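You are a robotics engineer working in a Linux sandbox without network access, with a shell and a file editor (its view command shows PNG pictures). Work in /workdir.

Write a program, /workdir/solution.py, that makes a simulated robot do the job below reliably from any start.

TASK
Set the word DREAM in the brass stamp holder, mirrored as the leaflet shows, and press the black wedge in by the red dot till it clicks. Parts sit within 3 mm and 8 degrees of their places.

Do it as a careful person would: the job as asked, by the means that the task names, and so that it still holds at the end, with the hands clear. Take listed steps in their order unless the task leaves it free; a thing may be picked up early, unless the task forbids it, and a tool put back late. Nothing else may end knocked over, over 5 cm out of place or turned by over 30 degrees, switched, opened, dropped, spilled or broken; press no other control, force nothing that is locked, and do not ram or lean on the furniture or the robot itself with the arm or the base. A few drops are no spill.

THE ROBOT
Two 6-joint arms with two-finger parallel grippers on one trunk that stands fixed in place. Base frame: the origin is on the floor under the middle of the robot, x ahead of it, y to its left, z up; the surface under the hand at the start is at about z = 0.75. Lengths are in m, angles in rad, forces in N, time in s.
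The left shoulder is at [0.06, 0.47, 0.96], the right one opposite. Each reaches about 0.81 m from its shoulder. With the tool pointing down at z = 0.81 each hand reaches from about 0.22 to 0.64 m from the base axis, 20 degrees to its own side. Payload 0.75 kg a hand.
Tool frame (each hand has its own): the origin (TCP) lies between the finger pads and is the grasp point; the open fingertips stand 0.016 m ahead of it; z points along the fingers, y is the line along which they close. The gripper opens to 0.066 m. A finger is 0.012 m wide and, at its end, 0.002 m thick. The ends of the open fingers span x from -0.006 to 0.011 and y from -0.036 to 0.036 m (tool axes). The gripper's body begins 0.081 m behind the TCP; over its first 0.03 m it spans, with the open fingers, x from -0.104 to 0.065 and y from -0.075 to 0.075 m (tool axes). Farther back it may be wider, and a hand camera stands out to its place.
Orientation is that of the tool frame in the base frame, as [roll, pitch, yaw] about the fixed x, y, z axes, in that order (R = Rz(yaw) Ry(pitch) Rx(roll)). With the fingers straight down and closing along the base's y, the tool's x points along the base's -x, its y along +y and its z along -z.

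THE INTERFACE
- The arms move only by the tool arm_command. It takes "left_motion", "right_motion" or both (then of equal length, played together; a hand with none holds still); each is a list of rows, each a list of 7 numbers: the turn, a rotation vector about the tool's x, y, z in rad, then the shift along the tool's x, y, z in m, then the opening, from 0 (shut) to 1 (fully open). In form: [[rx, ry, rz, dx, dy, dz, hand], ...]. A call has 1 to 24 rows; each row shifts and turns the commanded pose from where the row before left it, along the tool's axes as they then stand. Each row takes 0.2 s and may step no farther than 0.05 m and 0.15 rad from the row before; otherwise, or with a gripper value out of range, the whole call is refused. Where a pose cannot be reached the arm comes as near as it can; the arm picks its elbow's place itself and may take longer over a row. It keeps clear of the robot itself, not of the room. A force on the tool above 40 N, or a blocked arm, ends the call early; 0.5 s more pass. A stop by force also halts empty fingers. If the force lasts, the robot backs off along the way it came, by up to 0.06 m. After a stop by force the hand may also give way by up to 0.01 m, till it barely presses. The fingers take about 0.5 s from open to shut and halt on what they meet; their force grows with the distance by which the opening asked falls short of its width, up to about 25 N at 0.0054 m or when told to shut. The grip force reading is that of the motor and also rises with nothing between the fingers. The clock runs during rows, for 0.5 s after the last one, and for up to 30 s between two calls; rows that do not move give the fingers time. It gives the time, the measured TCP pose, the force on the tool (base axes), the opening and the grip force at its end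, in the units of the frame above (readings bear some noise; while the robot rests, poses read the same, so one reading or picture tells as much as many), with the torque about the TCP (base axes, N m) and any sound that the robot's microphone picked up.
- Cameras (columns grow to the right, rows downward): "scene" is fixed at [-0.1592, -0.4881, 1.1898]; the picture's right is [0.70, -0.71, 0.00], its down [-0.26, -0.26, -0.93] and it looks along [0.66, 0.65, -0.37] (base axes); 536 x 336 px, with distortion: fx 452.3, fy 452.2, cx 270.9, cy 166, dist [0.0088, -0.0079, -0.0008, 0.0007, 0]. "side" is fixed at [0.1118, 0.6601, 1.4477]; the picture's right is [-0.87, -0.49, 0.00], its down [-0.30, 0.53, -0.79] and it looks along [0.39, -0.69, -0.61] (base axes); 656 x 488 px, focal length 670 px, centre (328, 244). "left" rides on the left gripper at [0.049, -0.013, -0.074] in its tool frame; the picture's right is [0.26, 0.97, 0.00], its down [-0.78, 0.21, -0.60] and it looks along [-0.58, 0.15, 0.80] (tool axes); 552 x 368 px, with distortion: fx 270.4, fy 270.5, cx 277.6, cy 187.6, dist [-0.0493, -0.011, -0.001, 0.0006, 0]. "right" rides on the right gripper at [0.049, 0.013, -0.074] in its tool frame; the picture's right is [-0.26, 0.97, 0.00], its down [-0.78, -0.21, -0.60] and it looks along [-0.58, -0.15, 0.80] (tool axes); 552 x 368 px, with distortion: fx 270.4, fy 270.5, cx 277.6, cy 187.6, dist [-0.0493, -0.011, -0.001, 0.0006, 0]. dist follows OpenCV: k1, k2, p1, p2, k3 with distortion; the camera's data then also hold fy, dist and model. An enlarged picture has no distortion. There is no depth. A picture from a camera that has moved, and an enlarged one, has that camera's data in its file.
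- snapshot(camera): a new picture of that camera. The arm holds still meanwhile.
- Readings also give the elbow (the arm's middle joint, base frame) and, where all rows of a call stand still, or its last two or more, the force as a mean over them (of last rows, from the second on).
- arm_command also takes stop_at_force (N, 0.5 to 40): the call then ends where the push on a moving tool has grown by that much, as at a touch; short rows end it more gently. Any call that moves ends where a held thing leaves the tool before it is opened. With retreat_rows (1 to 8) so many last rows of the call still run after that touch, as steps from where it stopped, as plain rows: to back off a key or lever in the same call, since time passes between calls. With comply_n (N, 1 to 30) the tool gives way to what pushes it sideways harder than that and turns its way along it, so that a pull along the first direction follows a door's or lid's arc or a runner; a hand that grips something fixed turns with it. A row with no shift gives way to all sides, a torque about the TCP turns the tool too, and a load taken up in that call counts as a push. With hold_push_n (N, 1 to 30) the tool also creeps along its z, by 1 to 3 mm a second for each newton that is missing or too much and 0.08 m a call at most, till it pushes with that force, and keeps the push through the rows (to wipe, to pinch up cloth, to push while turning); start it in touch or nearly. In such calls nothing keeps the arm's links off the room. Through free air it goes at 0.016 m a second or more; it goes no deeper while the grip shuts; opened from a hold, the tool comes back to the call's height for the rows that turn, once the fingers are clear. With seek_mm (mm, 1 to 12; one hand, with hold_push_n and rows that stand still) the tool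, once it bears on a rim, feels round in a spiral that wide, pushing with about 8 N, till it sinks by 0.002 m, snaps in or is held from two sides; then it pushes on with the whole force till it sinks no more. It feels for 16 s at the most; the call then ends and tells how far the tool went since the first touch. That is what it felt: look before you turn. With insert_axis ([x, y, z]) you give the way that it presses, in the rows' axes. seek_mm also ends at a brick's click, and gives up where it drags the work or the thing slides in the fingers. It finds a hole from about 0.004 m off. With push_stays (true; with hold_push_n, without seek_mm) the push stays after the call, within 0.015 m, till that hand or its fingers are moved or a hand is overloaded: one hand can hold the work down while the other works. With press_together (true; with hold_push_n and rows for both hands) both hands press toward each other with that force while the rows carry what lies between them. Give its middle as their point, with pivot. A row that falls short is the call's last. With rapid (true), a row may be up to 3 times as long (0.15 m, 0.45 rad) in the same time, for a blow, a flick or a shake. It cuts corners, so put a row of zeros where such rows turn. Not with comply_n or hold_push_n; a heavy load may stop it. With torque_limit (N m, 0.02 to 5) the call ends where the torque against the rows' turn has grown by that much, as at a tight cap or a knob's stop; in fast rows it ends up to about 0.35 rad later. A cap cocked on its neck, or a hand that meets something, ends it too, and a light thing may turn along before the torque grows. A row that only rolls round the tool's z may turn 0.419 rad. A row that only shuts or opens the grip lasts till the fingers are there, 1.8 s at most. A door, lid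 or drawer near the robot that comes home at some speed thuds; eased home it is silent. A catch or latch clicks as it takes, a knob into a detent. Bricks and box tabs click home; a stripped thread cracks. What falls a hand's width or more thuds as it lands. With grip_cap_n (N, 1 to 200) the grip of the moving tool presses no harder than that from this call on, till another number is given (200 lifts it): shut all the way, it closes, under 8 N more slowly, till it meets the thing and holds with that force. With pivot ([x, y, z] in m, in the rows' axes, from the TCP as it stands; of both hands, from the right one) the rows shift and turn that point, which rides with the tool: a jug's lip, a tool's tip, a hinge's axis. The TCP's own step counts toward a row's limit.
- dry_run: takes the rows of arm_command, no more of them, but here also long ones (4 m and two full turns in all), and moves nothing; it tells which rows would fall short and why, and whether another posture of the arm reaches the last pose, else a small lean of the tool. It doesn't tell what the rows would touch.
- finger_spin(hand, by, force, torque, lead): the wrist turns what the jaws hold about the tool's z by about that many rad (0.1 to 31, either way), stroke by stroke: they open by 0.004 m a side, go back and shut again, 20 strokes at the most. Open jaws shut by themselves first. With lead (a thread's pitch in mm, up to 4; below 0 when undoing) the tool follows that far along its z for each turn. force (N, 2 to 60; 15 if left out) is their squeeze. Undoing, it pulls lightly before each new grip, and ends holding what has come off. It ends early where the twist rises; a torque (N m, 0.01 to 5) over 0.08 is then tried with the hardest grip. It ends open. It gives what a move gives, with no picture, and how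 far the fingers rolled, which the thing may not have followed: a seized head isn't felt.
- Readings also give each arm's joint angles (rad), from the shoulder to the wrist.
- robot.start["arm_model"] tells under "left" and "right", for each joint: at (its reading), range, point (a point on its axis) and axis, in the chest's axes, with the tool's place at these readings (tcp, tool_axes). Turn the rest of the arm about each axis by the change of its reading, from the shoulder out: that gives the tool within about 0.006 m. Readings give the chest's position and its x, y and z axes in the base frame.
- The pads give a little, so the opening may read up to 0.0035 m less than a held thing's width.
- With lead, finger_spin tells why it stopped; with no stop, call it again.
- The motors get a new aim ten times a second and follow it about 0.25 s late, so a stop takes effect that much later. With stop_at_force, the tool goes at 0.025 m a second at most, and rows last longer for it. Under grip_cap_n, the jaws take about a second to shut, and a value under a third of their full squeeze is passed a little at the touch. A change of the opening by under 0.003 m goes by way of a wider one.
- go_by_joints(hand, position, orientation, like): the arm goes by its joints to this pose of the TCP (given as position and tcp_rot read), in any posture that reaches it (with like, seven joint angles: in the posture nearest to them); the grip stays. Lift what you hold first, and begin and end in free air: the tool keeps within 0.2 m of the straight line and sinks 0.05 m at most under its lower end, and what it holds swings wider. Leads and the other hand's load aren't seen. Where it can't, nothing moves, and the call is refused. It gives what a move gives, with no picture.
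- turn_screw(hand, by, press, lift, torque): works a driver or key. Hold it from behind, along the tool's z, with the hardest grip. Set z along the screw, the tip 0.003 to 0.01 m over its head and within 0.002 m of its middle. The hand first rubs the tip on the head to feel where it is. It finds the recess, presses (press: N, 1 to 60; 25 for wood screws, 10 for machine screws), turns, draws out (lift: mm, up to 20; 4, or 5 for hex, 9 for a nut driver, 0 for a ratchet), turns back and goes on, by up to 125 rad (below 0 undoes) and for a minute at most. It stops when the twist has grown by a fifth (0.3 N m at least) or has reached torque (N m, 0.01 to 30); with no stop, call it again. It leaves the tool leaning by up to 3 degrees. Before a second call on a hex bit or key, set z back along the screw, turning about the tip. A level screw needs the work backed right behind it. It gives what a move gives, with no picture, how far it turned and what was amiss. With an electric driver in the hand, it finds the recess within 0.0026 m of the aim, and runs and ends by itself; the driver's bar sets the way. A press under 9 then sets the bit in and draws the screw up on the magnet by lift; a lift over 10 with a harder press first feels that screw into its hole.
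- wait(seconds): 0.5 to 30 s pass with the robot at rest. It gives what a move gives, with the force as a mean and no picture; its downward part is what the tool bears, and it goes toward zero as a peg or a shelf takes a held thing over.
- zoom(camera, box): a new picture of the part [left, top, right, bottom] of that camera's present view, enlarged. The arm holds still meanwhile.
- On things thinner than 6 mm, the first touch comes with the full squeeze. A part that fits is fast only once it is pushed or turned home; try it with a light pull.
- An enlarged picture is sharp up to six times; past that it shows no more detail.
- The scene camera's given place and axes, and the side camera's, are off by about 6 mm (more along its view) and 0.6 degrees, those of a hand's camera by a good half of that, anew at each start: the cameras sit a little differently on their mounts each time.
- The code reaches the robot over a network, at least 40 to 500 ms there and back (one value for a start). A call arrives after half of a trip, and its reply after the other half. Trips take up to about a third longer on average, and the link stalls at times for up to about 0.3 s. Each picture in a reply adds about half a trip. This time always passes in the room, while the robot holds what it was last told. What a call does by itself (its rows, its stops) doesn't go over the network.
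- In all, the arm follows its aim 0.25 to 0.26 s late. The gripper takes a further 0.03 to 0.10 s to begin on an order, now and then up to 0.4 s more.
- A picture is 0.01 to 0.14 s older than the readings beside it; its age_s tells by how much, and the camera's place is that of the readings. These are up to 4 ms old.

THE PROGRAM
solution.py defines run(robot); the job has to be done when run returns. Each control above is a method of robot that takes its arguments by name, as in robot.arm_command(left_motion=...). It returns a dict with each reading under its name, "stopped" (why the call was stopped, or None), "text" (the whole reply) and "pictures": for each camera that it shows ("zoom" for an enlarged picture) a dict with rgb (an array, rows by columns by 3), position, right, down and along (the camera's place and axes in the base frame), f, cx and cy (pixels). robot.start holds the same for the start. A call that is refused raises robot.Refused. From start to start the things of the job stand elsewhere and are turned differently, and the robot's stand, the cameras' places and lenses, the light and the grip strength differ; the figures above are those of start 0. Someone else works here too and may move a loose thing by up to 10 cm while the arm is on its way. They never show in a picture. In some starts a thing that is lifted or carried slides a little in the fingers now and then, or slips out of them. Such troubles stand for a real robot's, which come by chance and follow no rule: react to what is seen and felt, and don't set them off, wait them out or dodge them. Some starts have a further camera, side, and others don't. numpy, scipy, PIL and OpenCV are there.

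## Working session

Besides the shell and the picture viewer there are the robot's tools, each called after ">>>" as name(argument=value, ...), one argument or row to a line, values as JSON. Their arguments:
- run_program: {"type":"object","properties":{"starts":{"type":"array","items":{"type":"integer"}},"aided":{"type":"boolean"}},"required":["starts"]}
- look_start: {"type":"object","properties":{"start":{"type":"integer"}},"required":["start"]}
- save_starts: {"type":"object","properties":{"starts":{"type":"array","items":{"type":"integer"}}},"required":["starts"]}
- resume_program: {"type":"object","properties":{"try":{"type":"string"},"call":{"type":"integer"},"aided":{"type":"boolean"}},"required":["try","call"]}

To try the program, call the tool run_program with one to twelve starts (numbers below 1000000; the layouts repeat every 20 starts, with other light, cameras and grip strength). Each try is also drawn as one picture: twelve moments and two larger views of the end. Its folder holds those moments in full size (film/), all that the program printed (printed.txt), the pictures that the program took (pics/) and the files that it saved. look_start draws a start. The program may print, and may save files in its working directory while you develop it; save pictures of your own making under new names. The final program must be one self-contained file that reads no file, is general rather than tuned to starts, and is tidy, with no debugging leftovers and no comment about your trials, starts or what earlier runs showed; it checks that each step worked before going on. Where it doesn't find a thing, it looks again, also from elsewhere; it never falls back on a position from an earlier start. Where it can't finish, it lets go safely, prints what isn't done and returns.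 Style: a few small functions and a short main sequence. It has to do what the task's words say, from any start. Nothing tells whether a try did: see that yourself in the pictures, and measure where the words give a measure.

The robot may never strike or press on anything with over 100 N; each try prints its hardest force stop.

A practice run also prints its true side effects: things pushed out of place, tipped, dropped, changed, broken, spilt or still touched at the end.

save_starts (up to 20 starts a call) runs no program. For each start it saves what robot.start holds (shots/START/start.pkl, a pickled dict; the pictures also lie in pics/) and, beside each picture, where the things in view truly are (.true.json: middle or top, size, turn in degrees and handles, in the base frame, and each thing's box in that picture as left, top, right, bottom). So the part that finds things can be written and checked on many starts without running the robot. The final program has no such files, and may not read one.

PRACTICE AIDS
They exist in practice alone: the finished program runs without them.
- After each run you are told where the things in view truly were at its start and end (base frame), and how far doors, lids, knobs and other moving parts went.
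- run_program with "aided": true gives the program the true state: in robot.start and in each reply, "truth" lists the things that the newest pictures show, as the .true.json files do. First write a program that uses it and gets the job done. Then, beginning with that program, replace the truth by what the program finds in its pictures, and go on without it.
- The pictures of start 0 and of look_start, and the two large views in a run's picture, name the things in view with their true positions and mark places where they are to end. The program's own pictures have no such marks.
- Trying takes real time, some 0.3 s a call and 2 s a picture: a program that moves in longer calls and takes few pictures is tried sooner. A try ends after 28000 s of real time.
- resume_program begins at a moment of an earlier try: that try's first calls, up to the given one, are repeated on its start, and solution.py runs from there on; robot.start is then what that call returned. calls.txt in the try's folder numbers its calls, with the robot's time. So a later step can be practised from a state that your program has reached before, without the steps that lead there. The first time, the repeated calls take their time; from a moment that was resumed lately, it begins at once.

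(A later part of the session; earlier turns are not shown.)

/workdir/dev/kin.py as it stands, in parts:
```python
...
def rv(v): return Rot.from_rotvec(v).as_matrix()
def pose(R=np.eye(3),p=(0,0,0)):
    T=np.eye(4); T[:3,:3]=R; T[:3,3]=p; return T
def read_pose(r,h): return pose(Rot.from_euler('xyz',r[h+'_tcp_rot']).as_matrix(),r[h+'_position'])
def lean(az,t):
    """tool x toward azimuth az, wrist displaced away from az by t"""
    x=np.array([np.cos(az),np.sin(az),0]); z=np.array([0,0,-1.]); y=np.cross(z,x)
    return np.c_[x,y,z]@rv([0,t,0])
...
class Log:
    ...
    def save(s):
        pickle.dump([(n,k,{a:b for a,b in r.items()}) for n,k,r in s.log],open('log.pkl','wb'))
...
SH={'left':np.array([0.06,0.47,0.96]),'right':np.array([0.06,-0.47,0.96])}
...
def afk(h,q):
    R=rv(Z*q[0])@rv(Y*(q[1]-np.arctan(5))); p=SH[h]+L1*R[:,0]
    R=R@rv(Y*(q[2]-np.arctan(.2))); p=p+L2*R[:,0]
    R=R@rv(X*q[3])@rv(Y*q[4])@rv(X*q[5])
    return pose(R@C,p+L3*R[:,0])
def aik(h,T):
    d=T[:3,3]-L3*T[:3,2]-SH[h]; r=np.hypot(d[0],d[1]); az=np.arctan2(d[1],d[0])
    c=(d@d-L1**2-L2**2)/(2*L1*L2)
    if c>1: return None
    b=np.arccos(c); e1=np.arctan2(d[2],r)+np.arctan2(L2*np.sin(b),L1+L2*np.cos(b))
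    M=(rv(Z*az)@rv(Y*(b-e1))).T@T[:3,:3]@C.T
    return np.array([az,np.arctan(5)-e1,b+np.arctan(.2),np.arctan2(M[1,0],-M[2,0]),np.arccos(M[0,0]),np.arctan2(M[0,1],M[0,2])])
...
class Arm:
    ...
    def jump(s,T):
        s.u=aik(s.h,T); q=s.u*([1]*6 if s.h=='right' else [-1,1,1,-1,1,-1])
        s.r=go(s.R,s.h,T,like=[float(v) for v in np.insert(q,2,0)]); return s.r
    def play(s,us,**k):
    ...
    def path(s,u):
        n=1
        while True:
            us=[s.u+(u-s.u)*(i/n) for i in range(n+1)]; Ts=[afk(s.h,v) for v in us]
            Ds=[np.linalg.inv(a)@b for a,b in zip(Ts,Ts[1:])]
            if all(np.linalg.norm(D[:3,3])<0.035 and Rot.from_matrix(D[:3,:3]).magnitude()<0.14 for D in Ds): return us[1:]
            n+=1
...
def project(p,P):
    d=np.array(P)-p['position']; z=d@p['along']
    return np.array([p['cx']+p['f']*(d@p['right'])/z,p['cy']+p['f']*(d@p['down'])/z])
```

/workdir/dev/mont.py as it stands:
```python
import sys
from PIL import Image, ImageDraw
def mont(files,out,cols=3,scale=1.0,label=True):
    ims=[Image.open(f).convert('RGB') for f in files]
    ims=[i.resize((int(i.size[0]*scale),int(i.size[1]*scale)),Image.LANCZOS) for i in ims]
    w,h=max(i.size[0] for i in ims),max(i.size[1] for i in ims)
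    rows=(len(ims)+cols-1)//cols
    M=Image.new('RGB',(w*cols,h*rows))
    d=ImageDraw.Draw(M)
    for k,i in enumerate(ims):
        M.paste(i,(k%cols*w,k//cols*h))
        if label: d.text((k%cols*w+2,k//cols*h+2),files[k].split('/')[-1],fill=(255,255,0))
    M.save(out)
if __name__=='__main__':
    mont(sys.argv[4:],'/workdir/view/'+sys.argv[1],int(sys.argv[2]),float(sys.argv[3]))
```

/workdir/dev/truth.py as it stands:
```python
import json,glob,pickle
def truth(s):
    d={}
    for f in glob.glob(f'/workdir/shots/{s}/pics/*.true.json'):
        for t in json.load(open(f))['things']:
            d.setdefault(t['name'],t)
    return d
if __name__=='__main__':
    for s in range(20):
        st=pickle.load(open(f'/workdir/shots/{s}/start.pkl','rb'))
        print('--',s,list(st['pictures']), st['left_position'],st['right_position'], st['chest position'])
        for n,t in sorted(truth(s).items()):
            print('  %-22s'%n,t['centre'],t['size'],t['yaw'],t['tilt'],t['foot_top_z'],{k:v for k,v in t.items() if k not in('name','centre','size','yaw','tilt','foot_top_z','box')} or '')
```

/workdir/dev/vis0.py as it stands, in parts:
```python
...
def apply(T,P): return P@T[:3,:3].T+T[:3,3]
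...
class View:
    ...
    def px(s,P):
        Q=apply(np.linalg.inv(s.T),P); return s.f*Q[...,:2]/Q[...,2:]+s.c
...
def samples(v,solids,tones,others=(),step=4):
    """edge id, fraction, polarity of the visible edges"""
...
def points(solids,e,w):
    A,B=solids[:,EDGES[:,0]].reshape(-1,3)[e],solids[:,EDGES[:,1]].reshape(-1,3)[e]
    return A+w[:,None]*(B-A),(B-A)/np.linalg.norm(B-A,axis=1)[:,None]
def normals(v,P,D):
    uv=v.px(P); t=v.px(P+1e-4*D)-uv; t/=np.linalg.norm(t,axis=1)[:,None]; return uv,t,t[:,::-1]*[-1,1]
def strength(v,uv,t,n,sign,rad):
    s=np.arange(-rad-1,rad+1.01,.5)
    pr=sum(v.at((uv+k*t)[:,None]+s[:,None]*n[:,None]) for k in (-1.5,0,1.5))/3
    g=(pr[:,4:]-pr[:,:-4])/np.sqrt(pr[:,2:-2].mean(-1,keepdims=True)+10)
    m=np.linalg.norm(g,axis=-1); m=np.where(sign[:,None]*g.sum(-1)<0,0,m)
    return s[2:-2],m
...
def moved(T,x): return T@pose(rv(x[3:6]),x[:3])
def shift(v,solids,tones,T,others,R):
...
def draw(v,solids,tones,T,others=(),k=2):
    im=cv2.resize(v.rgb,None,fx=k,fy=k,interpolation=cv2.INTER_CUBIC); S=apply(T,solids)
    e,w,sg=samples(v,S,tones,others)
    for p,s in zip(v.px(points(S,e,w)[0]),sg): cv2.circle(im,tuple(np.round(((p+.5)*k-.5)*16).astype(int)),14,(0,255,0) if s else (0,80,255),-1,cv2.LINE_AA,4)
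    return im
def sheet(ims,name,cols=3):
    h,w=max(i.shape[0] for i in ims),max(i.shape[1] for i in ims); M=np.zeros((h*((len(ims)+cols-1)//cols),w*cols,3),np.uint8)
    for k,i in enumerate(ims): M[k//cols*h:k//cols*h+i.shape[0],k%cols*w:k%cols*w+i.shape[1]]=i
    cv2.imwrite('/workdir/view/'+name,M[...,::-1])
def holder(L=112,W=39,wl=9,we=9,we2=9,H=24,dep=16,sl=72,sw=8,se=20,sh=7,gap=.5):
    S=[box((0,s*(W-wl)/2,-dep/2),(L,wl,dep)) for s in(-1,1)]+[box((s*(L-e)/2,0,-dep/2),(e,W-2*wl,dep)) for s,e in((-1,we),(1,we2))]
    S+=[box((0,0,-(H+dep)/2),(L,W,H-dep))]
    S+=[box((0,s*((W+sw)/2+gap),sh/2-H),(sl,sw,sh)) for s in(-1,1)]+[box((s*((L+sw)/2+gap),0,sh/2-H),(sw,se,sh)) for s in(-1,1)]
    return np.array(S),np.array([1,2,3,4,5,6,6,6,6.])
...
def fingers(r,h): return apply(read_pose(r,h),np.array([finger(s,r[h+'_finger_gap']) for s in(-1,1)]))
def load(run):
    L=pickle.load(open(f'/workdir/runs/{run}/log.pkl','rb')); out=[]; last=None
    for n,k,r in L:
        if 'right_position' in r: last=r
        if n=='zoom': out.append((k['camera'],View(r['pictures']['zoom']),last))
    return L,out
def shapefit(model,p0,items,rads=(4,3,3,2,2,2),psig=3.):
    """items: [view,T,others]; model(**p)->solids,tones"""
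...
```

View /workdir/view/a.png

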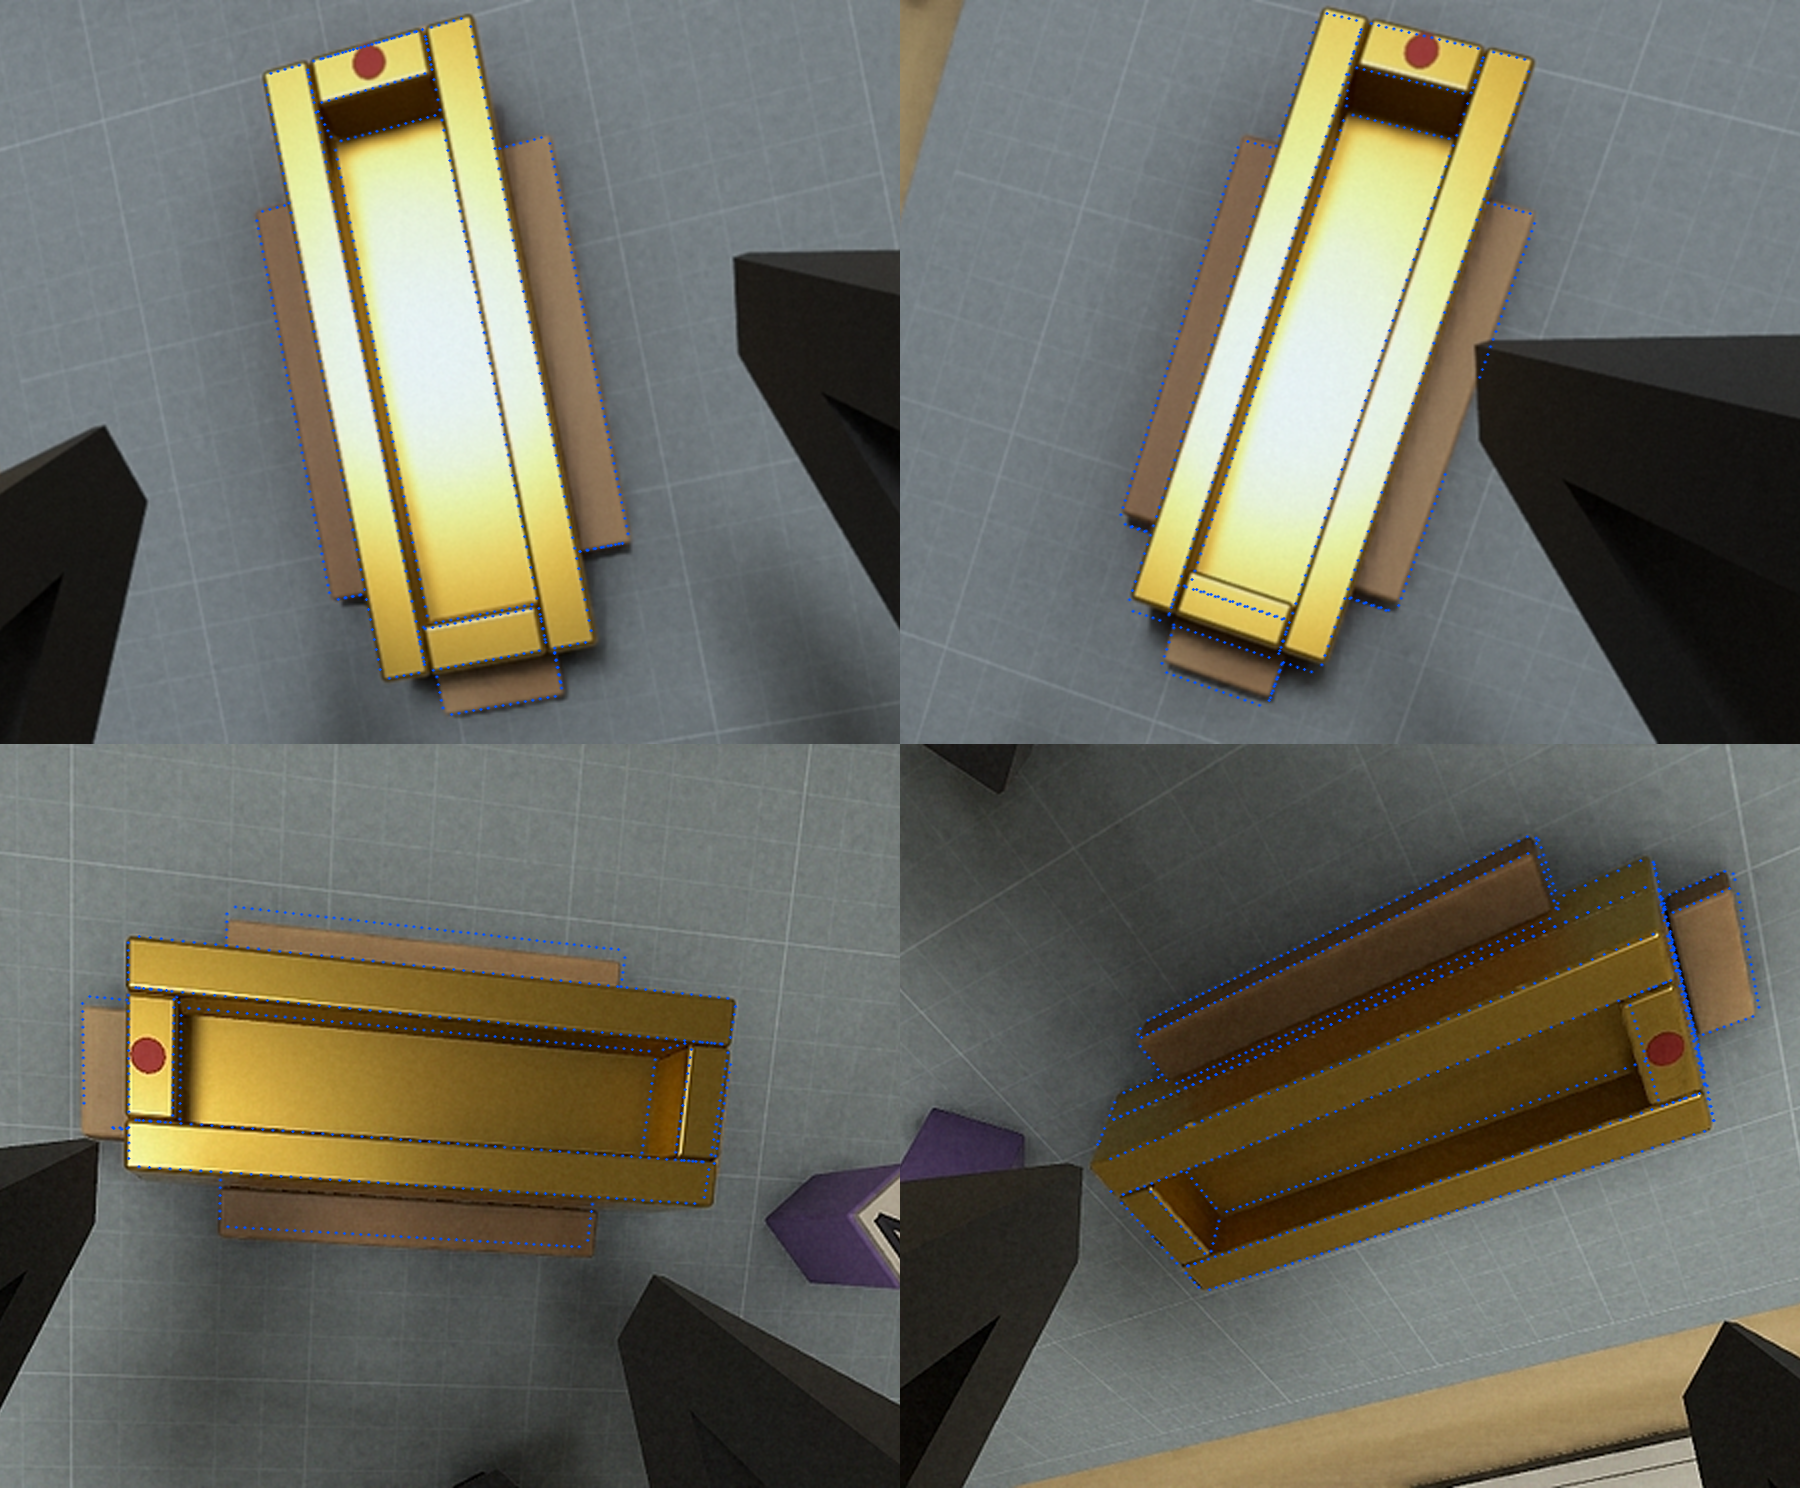

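```bash
cd /workdir/dev; cat >> vis0.py <<'E'
def peaks(v,uv,t,n,sign,rad,top=5):
    s,m=strength(v,uv,t,n,sign,rad)
    a,b,c=m[:,:-2],m[:,1:-1],m[:,2:]; h=np.where((b>=a)&(b>c),b,0)
    at=s[1:-1]+.25*np.clip((a-c)/np.minimum(a-2*b+c,-1e-6),-1,1)
    j=np.argsort(-h,1)[:,:top]; h=np.take_along_axis(h,j,1)
    return np.take_along_axis(at,j,1),h*h/(h*h+1.5)*np.sqrt(h/(h[:,:1]+1e-9))
RNG=np.random.default_rng(0)
def soft(at,w,s,sig):
    d=at-s[...,None]; k=w*np.exp(-.5*(d/sig)**2); tot=k.sum(-1)
    return (k*d).sum(-1)/(tot+1e-9),tot/(tot+.3),k.max(-1)
def fit2(v,solids,tones,T,others=(),sig=(.008,)*3+(.06,)*3,T0=None,stages=((22,150),(10,40),(4,1),(3,1))):
    T0=T if T0 is None else T0; W=1/np.array(sig)
    for rad,K in stages:
        e,w,sg=samples(v,apply(T,solids),tones,others,step=4 if K==1 else 7); P,D=points(solids,e,w)
        if len(e)<12: return T,0,np.array(sig)
        uv,t,n=normals(v,apply(T,P),D@T[:3,:3].T); at,wt=peaks(v,uv,t,n,sg,rad)
        J=np.stack([np.sum((v.px(apply(moved(T,x*1e-6),P))-uv)*n,1)/1e-6 for x in np.eye(6)],1)
        E=np.linalg.inv(T0)@T; x0=np.r_[E[:3,3],Rot.from_matrix(E[:3,:3]).as_rotvec()]
        Cv=np.linalg.inv(J.T@J/len(J)/(rad/6)**2+np.diag(W*W))
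        x=RNG.multivariate_normal(np.zeros(6),Cv,K); x[0]=0; JJ=(J[:,:,None]*J[:,None]).reshape(-1,36)
        for s in np.geomspace(max(rad/7,1.2),1,8):
            r,k,best=soft(at,wt,x@J.T,s); k=k*.2/s**2
            H=(k@JJ).reshape(-1,6,6)+np.diag(W*W); x=x+1.3*np.linalg.solve(H,((k*r)@J-W*W*(x+x0))[...,None])[...,0]
        i=np.argmax(best.sum(1)*.5-.5*(((x+x0)*W)**2).sum(1)); T=moved(T,x[i])
    return T,best[i].mean(),np.sqrt(np.diag(np.linalg.inv(H[i])))
def robust(v,S,tn,T0,F,R=50,scales=(.95,1,1.05),**kw):
    c=[]
    for k in scales:
        T=T0.copy(); T[:3,3]=v.T[:3,3]+k*(T0[:3,3]-v.T[:3,3]); c.append(shift(v,S,tn,T,F,R))
    return fit2(v,S,tn,max(c,key=lambda a:a[1])[0],F,T0=T0,**kw)
def err(T,T0): return np.round(np.r_[(T[:3,3]-T0[:3,3])*1e3,np.degrees(Rot.from_matrix(T[:3,:3]@T0[:3,:3].T).as_rotvec())],1)
np.set_printoptions(suppress=True,linewidth=200)
E
cat > t3.py <<'E'
from vis0 import *
P0=dict(W=37.9,wl=8.1,we=7.7,we2=7.7,dep=14,sl=80,sw=10,sw2=10,se=23.7,sh=6,H=24,gap=1.)
def hm(W,wl,we,we2,dep,sl,sw,sw2,se,sh,H,gap,L=111.3):
    S,t=holder(L=L,W=W,wl=wl,we=we,we2=we2,dep=dep,sl=sl,sw=sw,se=se,sh=sh,H=H,gap=gap); S[7:]=holder(L=L,W=W,sw=sw2,se=se,sh=sh,H=H,gap=gap)[0][7:]; return S,t
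if __name__=='__main__':
  S,tn=hm(**P0); T0=pose(rv(-Z*np.pi/2),[.505,-.01,.782]); items=[]
  for run in ('005_start3','005_start0'):
    L,Zs=load(run); last=None
    for i,(h,v,r) in enumerate(Zs):
        if np.linalg.norm(v.px(T0[:3,3])-[276,186])>60: continue
        if last is not None and np.linalg.norm(last-v.T[:3,3])<.002: continue
        last=v.T[:3,3]
        F=fingers(r,h); T,q,sd=robust(v,S,tn,T0,F)
        print(run,i,h,round(q,2),err(T,T0))
        items.append([v,T,F])
  p=shapefit(hm,P0,items,rads=(4,3,3,2,2,2,2)); print(p)
  S,tn=hm(**p); pickle.dump(items,open('items_h.pkl','wb'))
  sheet([draw(v,S,tn,T,F,1) for v,T,F in items[::3]],'a.png',3)
E
time python3 t3.py
```

```text
005_start3 0 right 0.8 [-1.7  2.1  7.3 -1.9  1.1 -0.8]
005_start3 8 right 0.79 [-1.5  2.4  7.8 -1.2  1.5 -0.7]
005_start3 9 right 0.83 [ 0.9  5.   7.6 -0.8  0.7 -1.3]
005_start3 10 right 0.75 [ 0.8  3.   8.7 -0.5  0.7 -0.7]
005_start3 11 right 0.78 [-2.1  1.2  6.2 -1.6  1.3 -1. ]
005_start3 12 right 0.61 [ 6.2 -0.  11.5  0.1 -1.3 -1.2]
005_start3 13 right 0.64 [-8.5 -9.9  2.7  0.6 -1.1 -0.8]
005_start3 14 right 0.68 [-5.4 -0.2  6.1 -1.9 -1.1 -2. ]
005_start3 15 right 0.64 [  2.8 -14.3   7.3  -1.9  -0.4  -1.7]
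005_start3 23 left 0.71 [  1.8   3.8 -13.1   3.   -0.3  -3.8]
005_start3 31 left 0.71 [  0.7   2.  -13.    3.2  -0.2  -4. ]
005_start3 32 left 0.72 [  2.4   4.7 -12.5   3.6  -0.3  -3.5]
005_start3 33 left 0.72 [  1.    1.9 -12.4   3.2  -0.4  -3.8]
005_start3 34 left 0.76 [  0.9   1.4 -14.    2.1  -0.1  -3.3]
005_start3 35 left 0.61 [ 5.6  6.8 -6.8  4.4 -1.2 -2.1]
005_start3 36 left 0.61 [ 2.   1.1 -9.6  4.1 -2.3 -2.5]
005_start3 37 left 0.64 [  2.2   5.1 -10.8   3.2  -1.1  -2.5]
005_start3 38 left 0.56 [-4.1  6.8 -9.5  4.1 -0.9 -2.4]
005_start0 0 right 0.73 [-3.1 -3.3 -9.1 -3.5 -0.3  0.9]
005_start0 8 right 0.8 [-5.8 -0.2 -8.3 -4.2 -0.6  1.4]
005_start0 9 right 0.75 [-0.1  0.6 -6.5 -4.6 -1.   0.6]
005_start0 10 right 0.77 [-5.3  5.  -2.4 -3.  -2.   2. ]
005_start0 11 right 0.8 [ -2.2  -3.5 -12.8  -5.   -0.5   0.3]
005_start0 12 right 0.71 [ 3.1  9.   8.  -1.9 -5.1  1.6]
005_start0 13 right 0.63 [-1.3 -1.9  0.  -4.  -4.6  0.6]
005_start0 14 right 0.71 [ 4.6 -4.  -1.2 -4.1 -4.5 -0.2]
005_start0 15 right 0.59 [  7.9 -11.2  -0.9  -4.9  -3.4  -0.2]
005_start0 21 left 0.74 [-3.   3.2  2.9  1.2  1.3 -0.3]
005_start0 29 left 0.75 [-2.9  2.6  3.4  1.4  1.6 -0.4]
005_start0 30 left 0.73 [-1.1  2.   3.8  1.9  1.3  0.1]
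005_start0 31 left 0.72 [-2.5  2.1  2.2  1.   1.1 -0.1]
005_start0 32 left 0.74 [-0.9  3.6  3.4  0.9  1.1  0. ]
005_start0 33 left 0.65 [ 2.3  3.2  4.8  1.6 -0.2  1. ]
005_start0 34 left 0.66 [-1.8  8.9  1.  -0.4 -0.2 -0.5]
005_start0 35 left 0.67 [-2.   5.   3.4  0.9 -0.1  0.6]
005_start0 36 left 0.59 [1.7 8.2 3.3 2.4 0.2 0.7]
{'W': 38.14, 'wl': 8.22, 'we': 7.76, 'we2': 7.54, 'dep': 13.6, 'sl': 80.02, 'sw': 10.02, 'sw2': 10.13, 'se': 23.81, 'sh': 5.57, 'H': 23.26, 'gap': 0.93}
real	0m58.971s
user	0m57.280s
sys	0m1.099s
```

View /workdir/view/a.png

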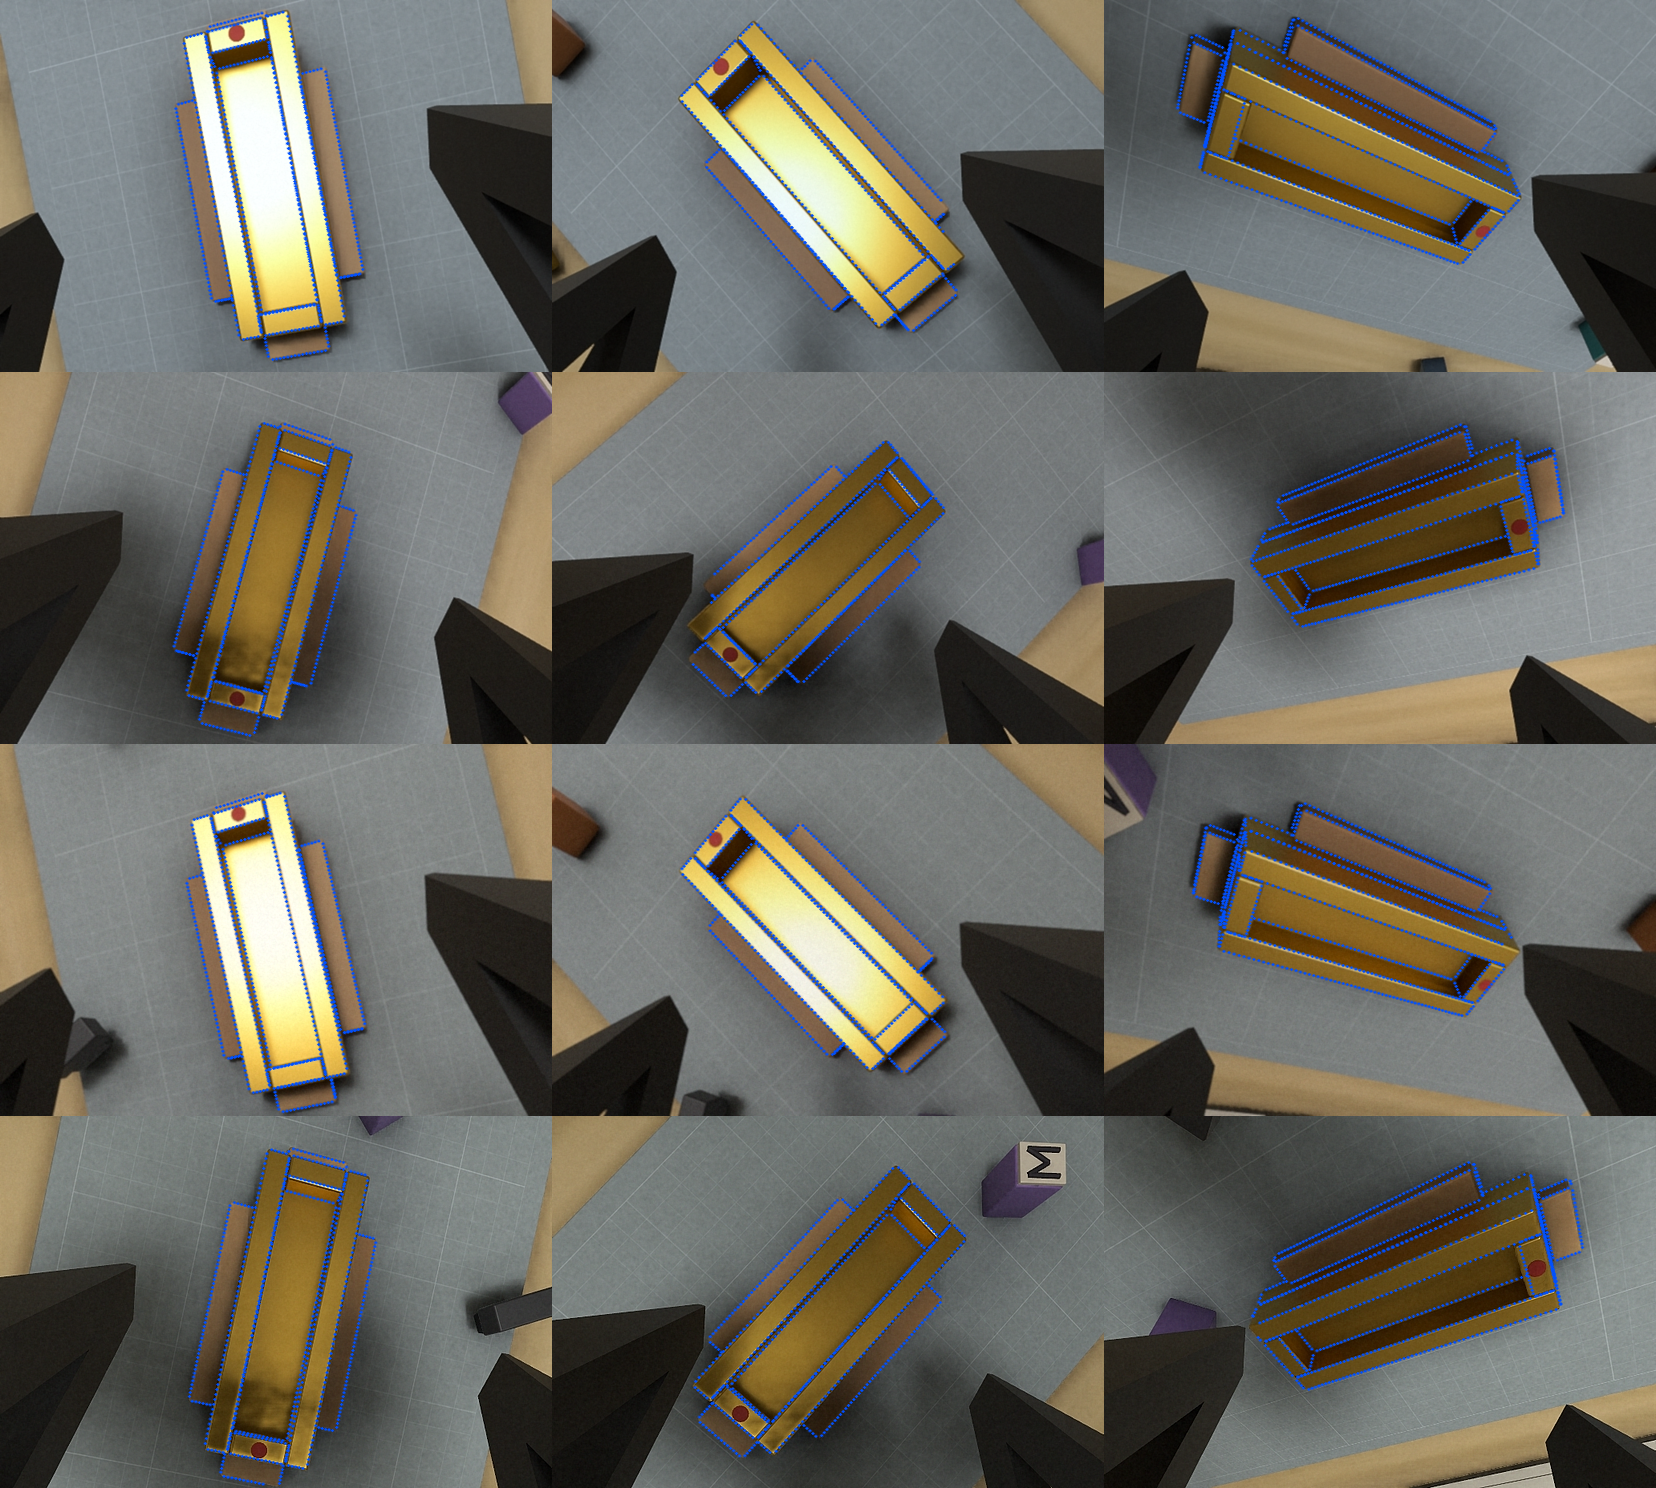

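```bash
cd /workdir/dev; cat > t4.py <<'E'
from vis0 import *
from scipy.optimize import least_squares
items=pickle.load(open('items_h.pkl','rb')); T0=pose(rv(-Z*np.pi/2),[.505,-.01,.782])
def mount(h):
    s=1 if h=='right' else -1
    return None
for g,h in zip(range(4),('right','left')*2):
    run='005_start3' if g<2 else '005_start0'; L,Zs=load(run); obs=[]
    for v,T,F in items[9*g:9*g+9]:
        r=[z[2] for z in Zs if np.allclose(z[1].T,v.T)][0]; Tr=read_pose(r,h)
        obs.append((aik(h,Tr),np.linalg.inv(Tr)@v.T,np.linalg.inv(v.T)@T))
    if g<2: print(np.round(np.mean([o[1] for o in obs],0),4), np.std([o[1] for o in obs],0).max())
    def res(x):
        return np.r_[np.ravel([ (lambda T:np.r_[(T[:3,3]-T0[:3,3])*1e3,np.degrees(Rot.from_matrix(T[:3,:3]@T0[:3,:3].T).as_rotvec())*2])(afk(h,q+x[:6])@pose(p=x[6:9])@M@pose(rv(x[9:12]))@O) for q,M,O in obs]),x[:6]/.05,x[6:9]/.003,x[9:12]/.005]
    s=least_squares(res,np.zeros(12)); print(run,h,np.round(np.degrees(s.x[:6]),1),np.round(s.x[6:9]*1e3,1),np.round(np.degrees(s.x[9:]),2))
    r=s.fun[:54].reshape(9,6)/[1,1,1,2,2,2]; print('  rms',np.round(np.sqrt((r**2).mean(0)),2),'max',np.round(abs(r).max(0),1))
E
python3 t4.py
cat > t5.py <<'E'
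from vis0 import *
from truth import truth
ims=[]
for run,s in (('005_start0',0),('005_start3',3)):
    L,Zs=load(run); tr=truth(s)
    for i,(h,v,r) in enumerate(Zs):
        for n,t in tr.items():
            if ('block' in n or 'wedge' in n) and np.linalg.norm(v.px(np.array(t['centre']))-[276,186])<12:
                im=cv2.resize(v.rgb[66:306,156:396],None,fx=1.5,fy=1.5,interpolation=cv2.INTER_CUBIC); cv2.putText(im,f'{s} {i} {h} {n[:6]} {t["yaw"]}',(3,15),0,.5,(255,0,0)); ims.append(im)
sheet(ims,'a.png',5)
E
python3 t5.py
```

```text
[[-0.2559 -0.7759 -0.5766  0.0481]
 [ 0.9667 -0.2052 -0.1528  0.0128]
 [ 0.0003 -0.5965  0.8026 -0.0737]
 [ 0.      0.      0.      1.    ]] 0.0014465798607135995
005_start3 right [-0.3 -0.2  0.3  1.1 -0.5 -2.1] [-9.5 -1.1  6.7] [ 0.03  0.04 -0.02]
  rms [0.19 0.67 0.91 0.39 0.43 0.16] max [0.4 1.3 2.4 0.7 0.9 0.5]
[[ 0.2562 -0.7752 -0.5774  0.048 ]
 [ 0.9666  0.2057  0.1528 -0.0133]
 [ 0.0003 -0.5972  0.8021 -0.0733]
 [ 0.      0.      0.      1.    ]] 0.0013545210339010528
005_start3 left [ 0.4 -1.6  2.1 -2.2 -2.1 -1.7] [ 0.   5.7 -3.6] [ 0.42 -0.35 -0.33]
  rms [0.85 1.16 0.69 0.78 0.66 0.24] max [1.7 3.1 1.1 1.5 1.1 0.5]
005_start0 right [-1.8 -0.5  0.3  5.   0.4 -2.4] [-3.3 -1.4  3.2] [-0.11  0.23  0.14]
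  rms [0.5  0.35 1.29 0.61 0.68 0.14] max [1.1 0.6 2.5 1.1 1.3 0.3]
005_start0 left [-0.1 -0.4  0.6 -0.4 -1.1  0.6] [-3.1 -0.4  4.3] [ 0.16 -0.09 -0.05]
  rms [0.65 0.86 0.48 0.62 0.68 0.38] max [1.3 1.9 0.9 1.1 1.1 1.1]
```

View /workdir/view/a.png

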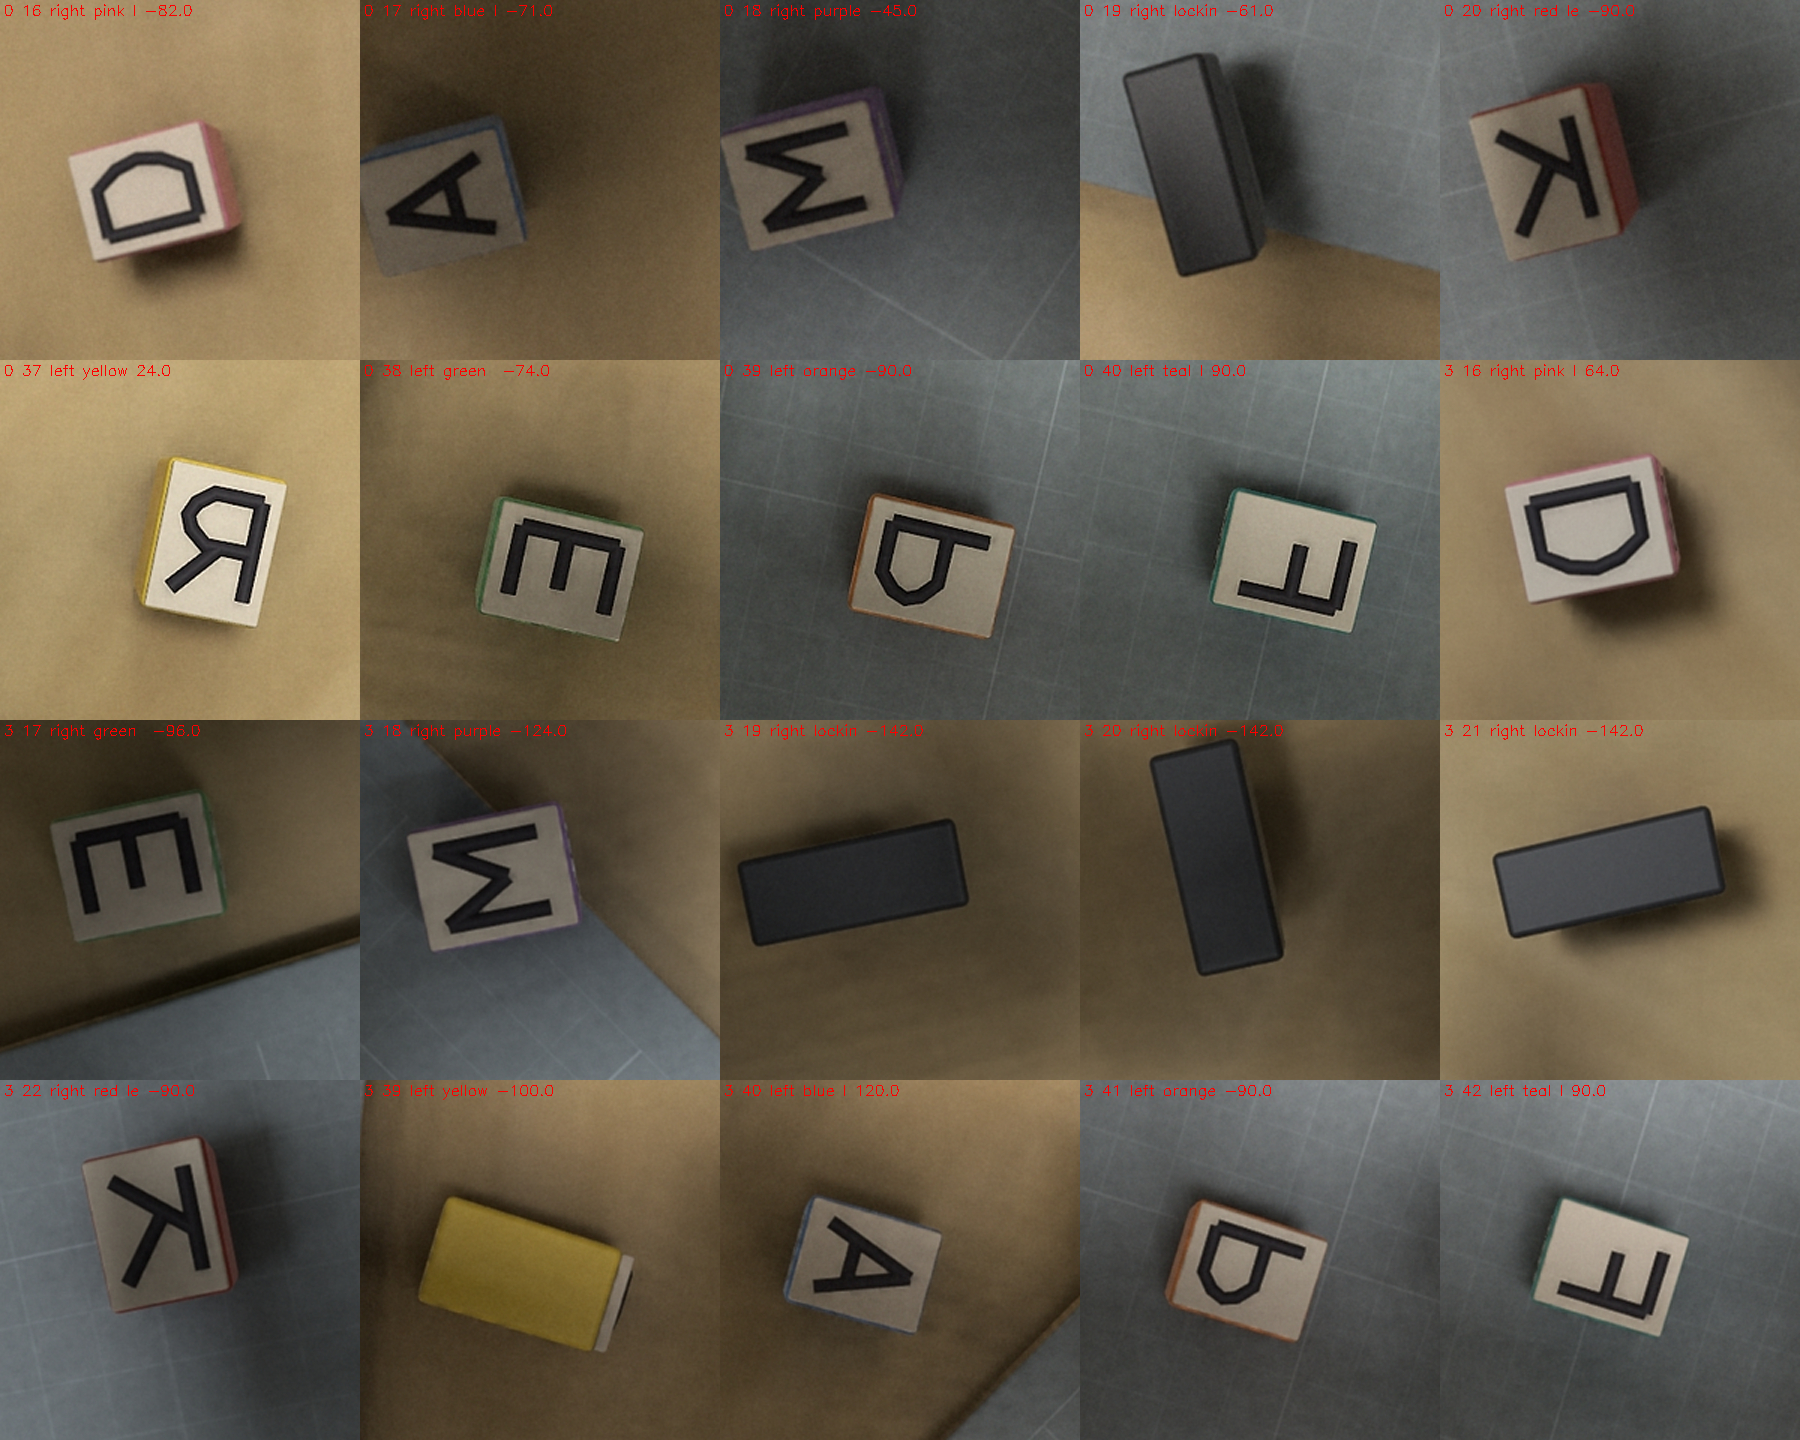

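```bash
cd /workdir/dev; cat > t6.py <<'E'
from vis0 import *
M=cv2.imread('/workdir/view/a.png')[...,::-1]
c={'D':[(1530,602),(1506,487),(1650,457),(1676,570)],'R':[(172,460),(286,485),(256,627),(145,602)],'E':[(481,609),(503,497),(643,530),(619,640)],'A':[(941,1234),(916,1333),(790,1296),(815,1197)],'M':[(433,950),(408,835),(555,804),(578,921)],'P':[(853,606),(876,495),(1014,528),(990,637)],'F':[(1376,522),(1352,631),(1213,601),(1235,490)],'K':[(83,1162),(200,1138),(229,1287),(113,1312)]}
ims=[];k=20
for n,p in c.items():
    H=cv2.getPerspectiveTransform(np.float32(p),np.float32([(-7.5,-9.5),(7.5,-9.5),(7.5,9.5),(-7.5,9.5)])*k+np.float32([180,220]))
    im=cv2.warpPerspective(np.ascontiguousarray(M),H,(360,440),flags=cv2.INTER_CUBIC); im=np.clip(im*(200/np.percentile(im,90)),0,255).astype(np.uint8)
    for x in range(-8,9): 
        for y in range(-10,11): cv2.circle(im,(180+x*k,220+y*k),2 if x%5==0 or y%5==0 else 1,(255,0,0) if x and y else (0,255,0),-1)
    ims.append(im)
sheet(ims,'b.png',4)
E
python3 t6.py
```

```text
(no output)
```

View /workdir/view/b.png

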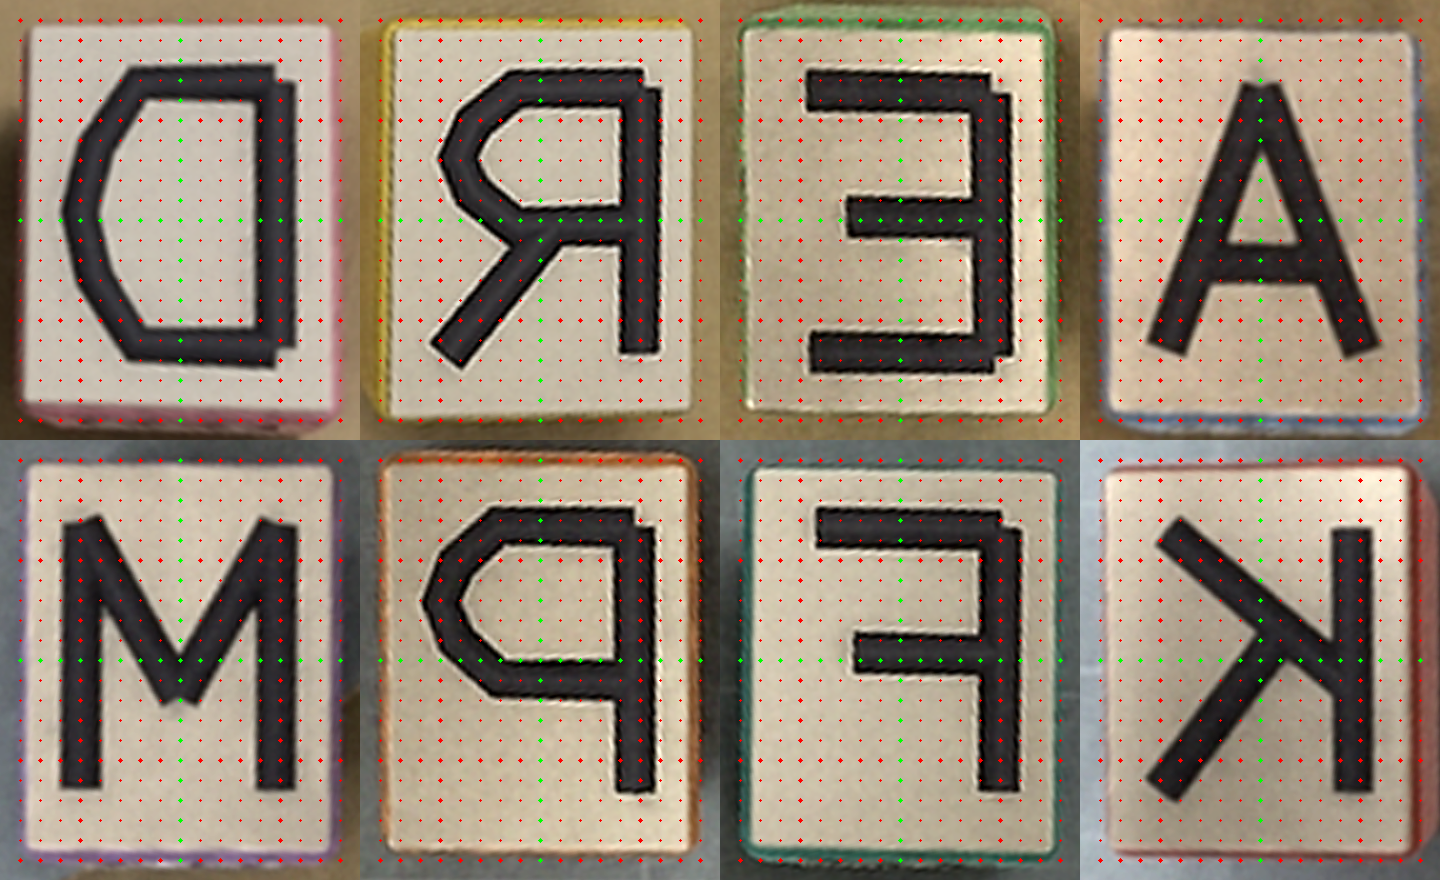

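```bash
cd /workdir; cat > dev/exp4.py <<'E'
def goto(A,T,n=1):
    q=aik(A.h,T)
    if q is None or np.abs(q[3:]).max()>3.0: print('skip'); return False
    A.play(A.path(q-np.array([0,.015,.008,0,0,0]))+[q-np.array([0,.015,.008,0,0,0])])
    return True
def zoomat(R,h,p,P,half):
    c=project(p,P); w=half*p['f']/((np.array(P)-p['position'])@p['along'])
    return R.zoom(camera=h,box=[float(max(0,c[0]-1.5*w)),float(max(0,c[1]-w)),float(min(552,c[0]+1.5*w)),float(min(368,c[1]+w))])
def run(robot):
    R=Log(robot)
    tr={t['name']:t for t in robot.start['truth']}
    try:
        arms={h:Arm(R,h) for h in SH}
        park=lambda h: pose(lean(np.pi,0),[0.3,0.45 if h=='left' else -0.45,1.0])
        for h in arms: arms[h].jump(park(h))
        A=arms['left']; sc=robot.start['pictures']['scene']; P=np.array([0.33,0.0,0.93])
        y=P-sc['position']; y/=np.linalg.norm(y); z=-Z+y*y[2]; z/=np.linalg.norm(z)
        for Rm in (np.c_[np.cross(-y,z),-y,z],np.c_[-y,np.cross(z,-y),z]):
            A.g=0.0 if abs(Rm[:,1]@y)>.9 else 0.4
            goto(A,pose(Rm,P)); zoomat(R,'scene',sc,P-.08*z,0.12); zoomat(R,'scene',sc,P-.02*z,0.045)
        for g in (1.,.5,.3,0.):
            A.g=g; A.play([A.u]*3); R.zoom(camera='left',box=[140,60,420,240])
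        A.g=1.;A.play([A.u]*3); R.zoom(camera='left',box=[140,90,230,150]); R.zoom(camera='left',box=[330,140,420,200])
        for n in ('locking wedge','pink letter block','green letter block'):
            c=np.array(tr[n]['centre'])
            for az,t in ((190,-5),(240,-10),(140,-10),(100,10)):
                Rm=lean(np.radians(az),np.radians(t))
                if not goto(A,pose(Rm,c-Rm@[-.035,0,.085])): continue
                p=R.snapshot(camera='left')['pictures']['left']; zoomat(R,'left',p,c,0.03)
    finally:
        R.save()
E
cat dev/kin.py dev/exp4.py > solution.py
```

```text
(no output)
```

>>> run_program(
  starts=[0],
  aided=true,
)

```text
start 0: the program ran to its end; ended at 52 s after 48 calls; force stops 0; side effects: none; picture: runs/006_start0/film.png
truly, at the start (base frame, m): pink letter block middle [0.344, 0.025, 0.765], turned -82.0 degrees; yellow letter block middle [0.545, 0.279, 0.765], turned 24.0 degrees; green letter block middle [0.363, 0.096, 0.765], turned -74.0 degrees; blue letter block middle [0.349, -0.106, 0.765], turned -71.0 degrees; purple letter block middle [0.484, -0.105, 0.773], turned -45.0 degrees; locking wedge middle [0.415, -0.032, 0.771], turned -61.0 degrees; orange letter block middle [0.46, 0.115, 0.773], turned -90.0 degrees; red letter block middle [0.545, -0.195, 0.773], turned -90.0 degrees; brass stamp holder middle [0.505, -0.01, 0.77], turned -90.0 degrees; lettering board middle [0.505, -0.01, 0.757], turned -90.0 degrees; teal letter block middle [0.545, 0.175, 0.773], turned 90.0 degrees
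truly, at the end (base frame, m): pink letter block middle [0.344, 0.025, 0.765], turned -82.0 degrees; yellow letter block middle [0.545, 0.279, 0.765], turned 24.0 degrees; green letter block middle [0.363, 0.096, 0.765], turned -74.0 degrees; blue letter block middle [0.349, -0.106, 0.765], turned -71.0 degrees; purple letter block middle [0.484, -0.105, 0.773], turned -45.0 degrees; locking wedge middle [0.415, -0.032, 0.771], turned -61.0 degrees; orange letter block middle [0.46, 0.115, 0.773], turned -90.0 degrees; brass stamp holder middle [0.505, -0.01, 0.77], turned -90.0 degrees; teal letter block middle [0.545, 0.175, 0.773], turned 90.0 degrees; lettering board middle [0.505, -0.01, 0.757], turned -90.0 degrees; red letter block middle [0.545, -0.195, 0.773], turned -90.0 degrees; stamp leaflet middle [0.753, 0.039, 0.883], turned -87.0 degrees
skip
skip
skip
```

```bash
cd /workdir; d=runs/006_start0/pics; python3 dev/mont.py a.png 3 1 $(ls $d/*zoom.png | sed -n '1,6p;8,10p'); python3 dev/mont.py b.png 4 0.8 $(ls $d/*zoom.png | sed -n '11,30p')
```

```text
(no output)
```

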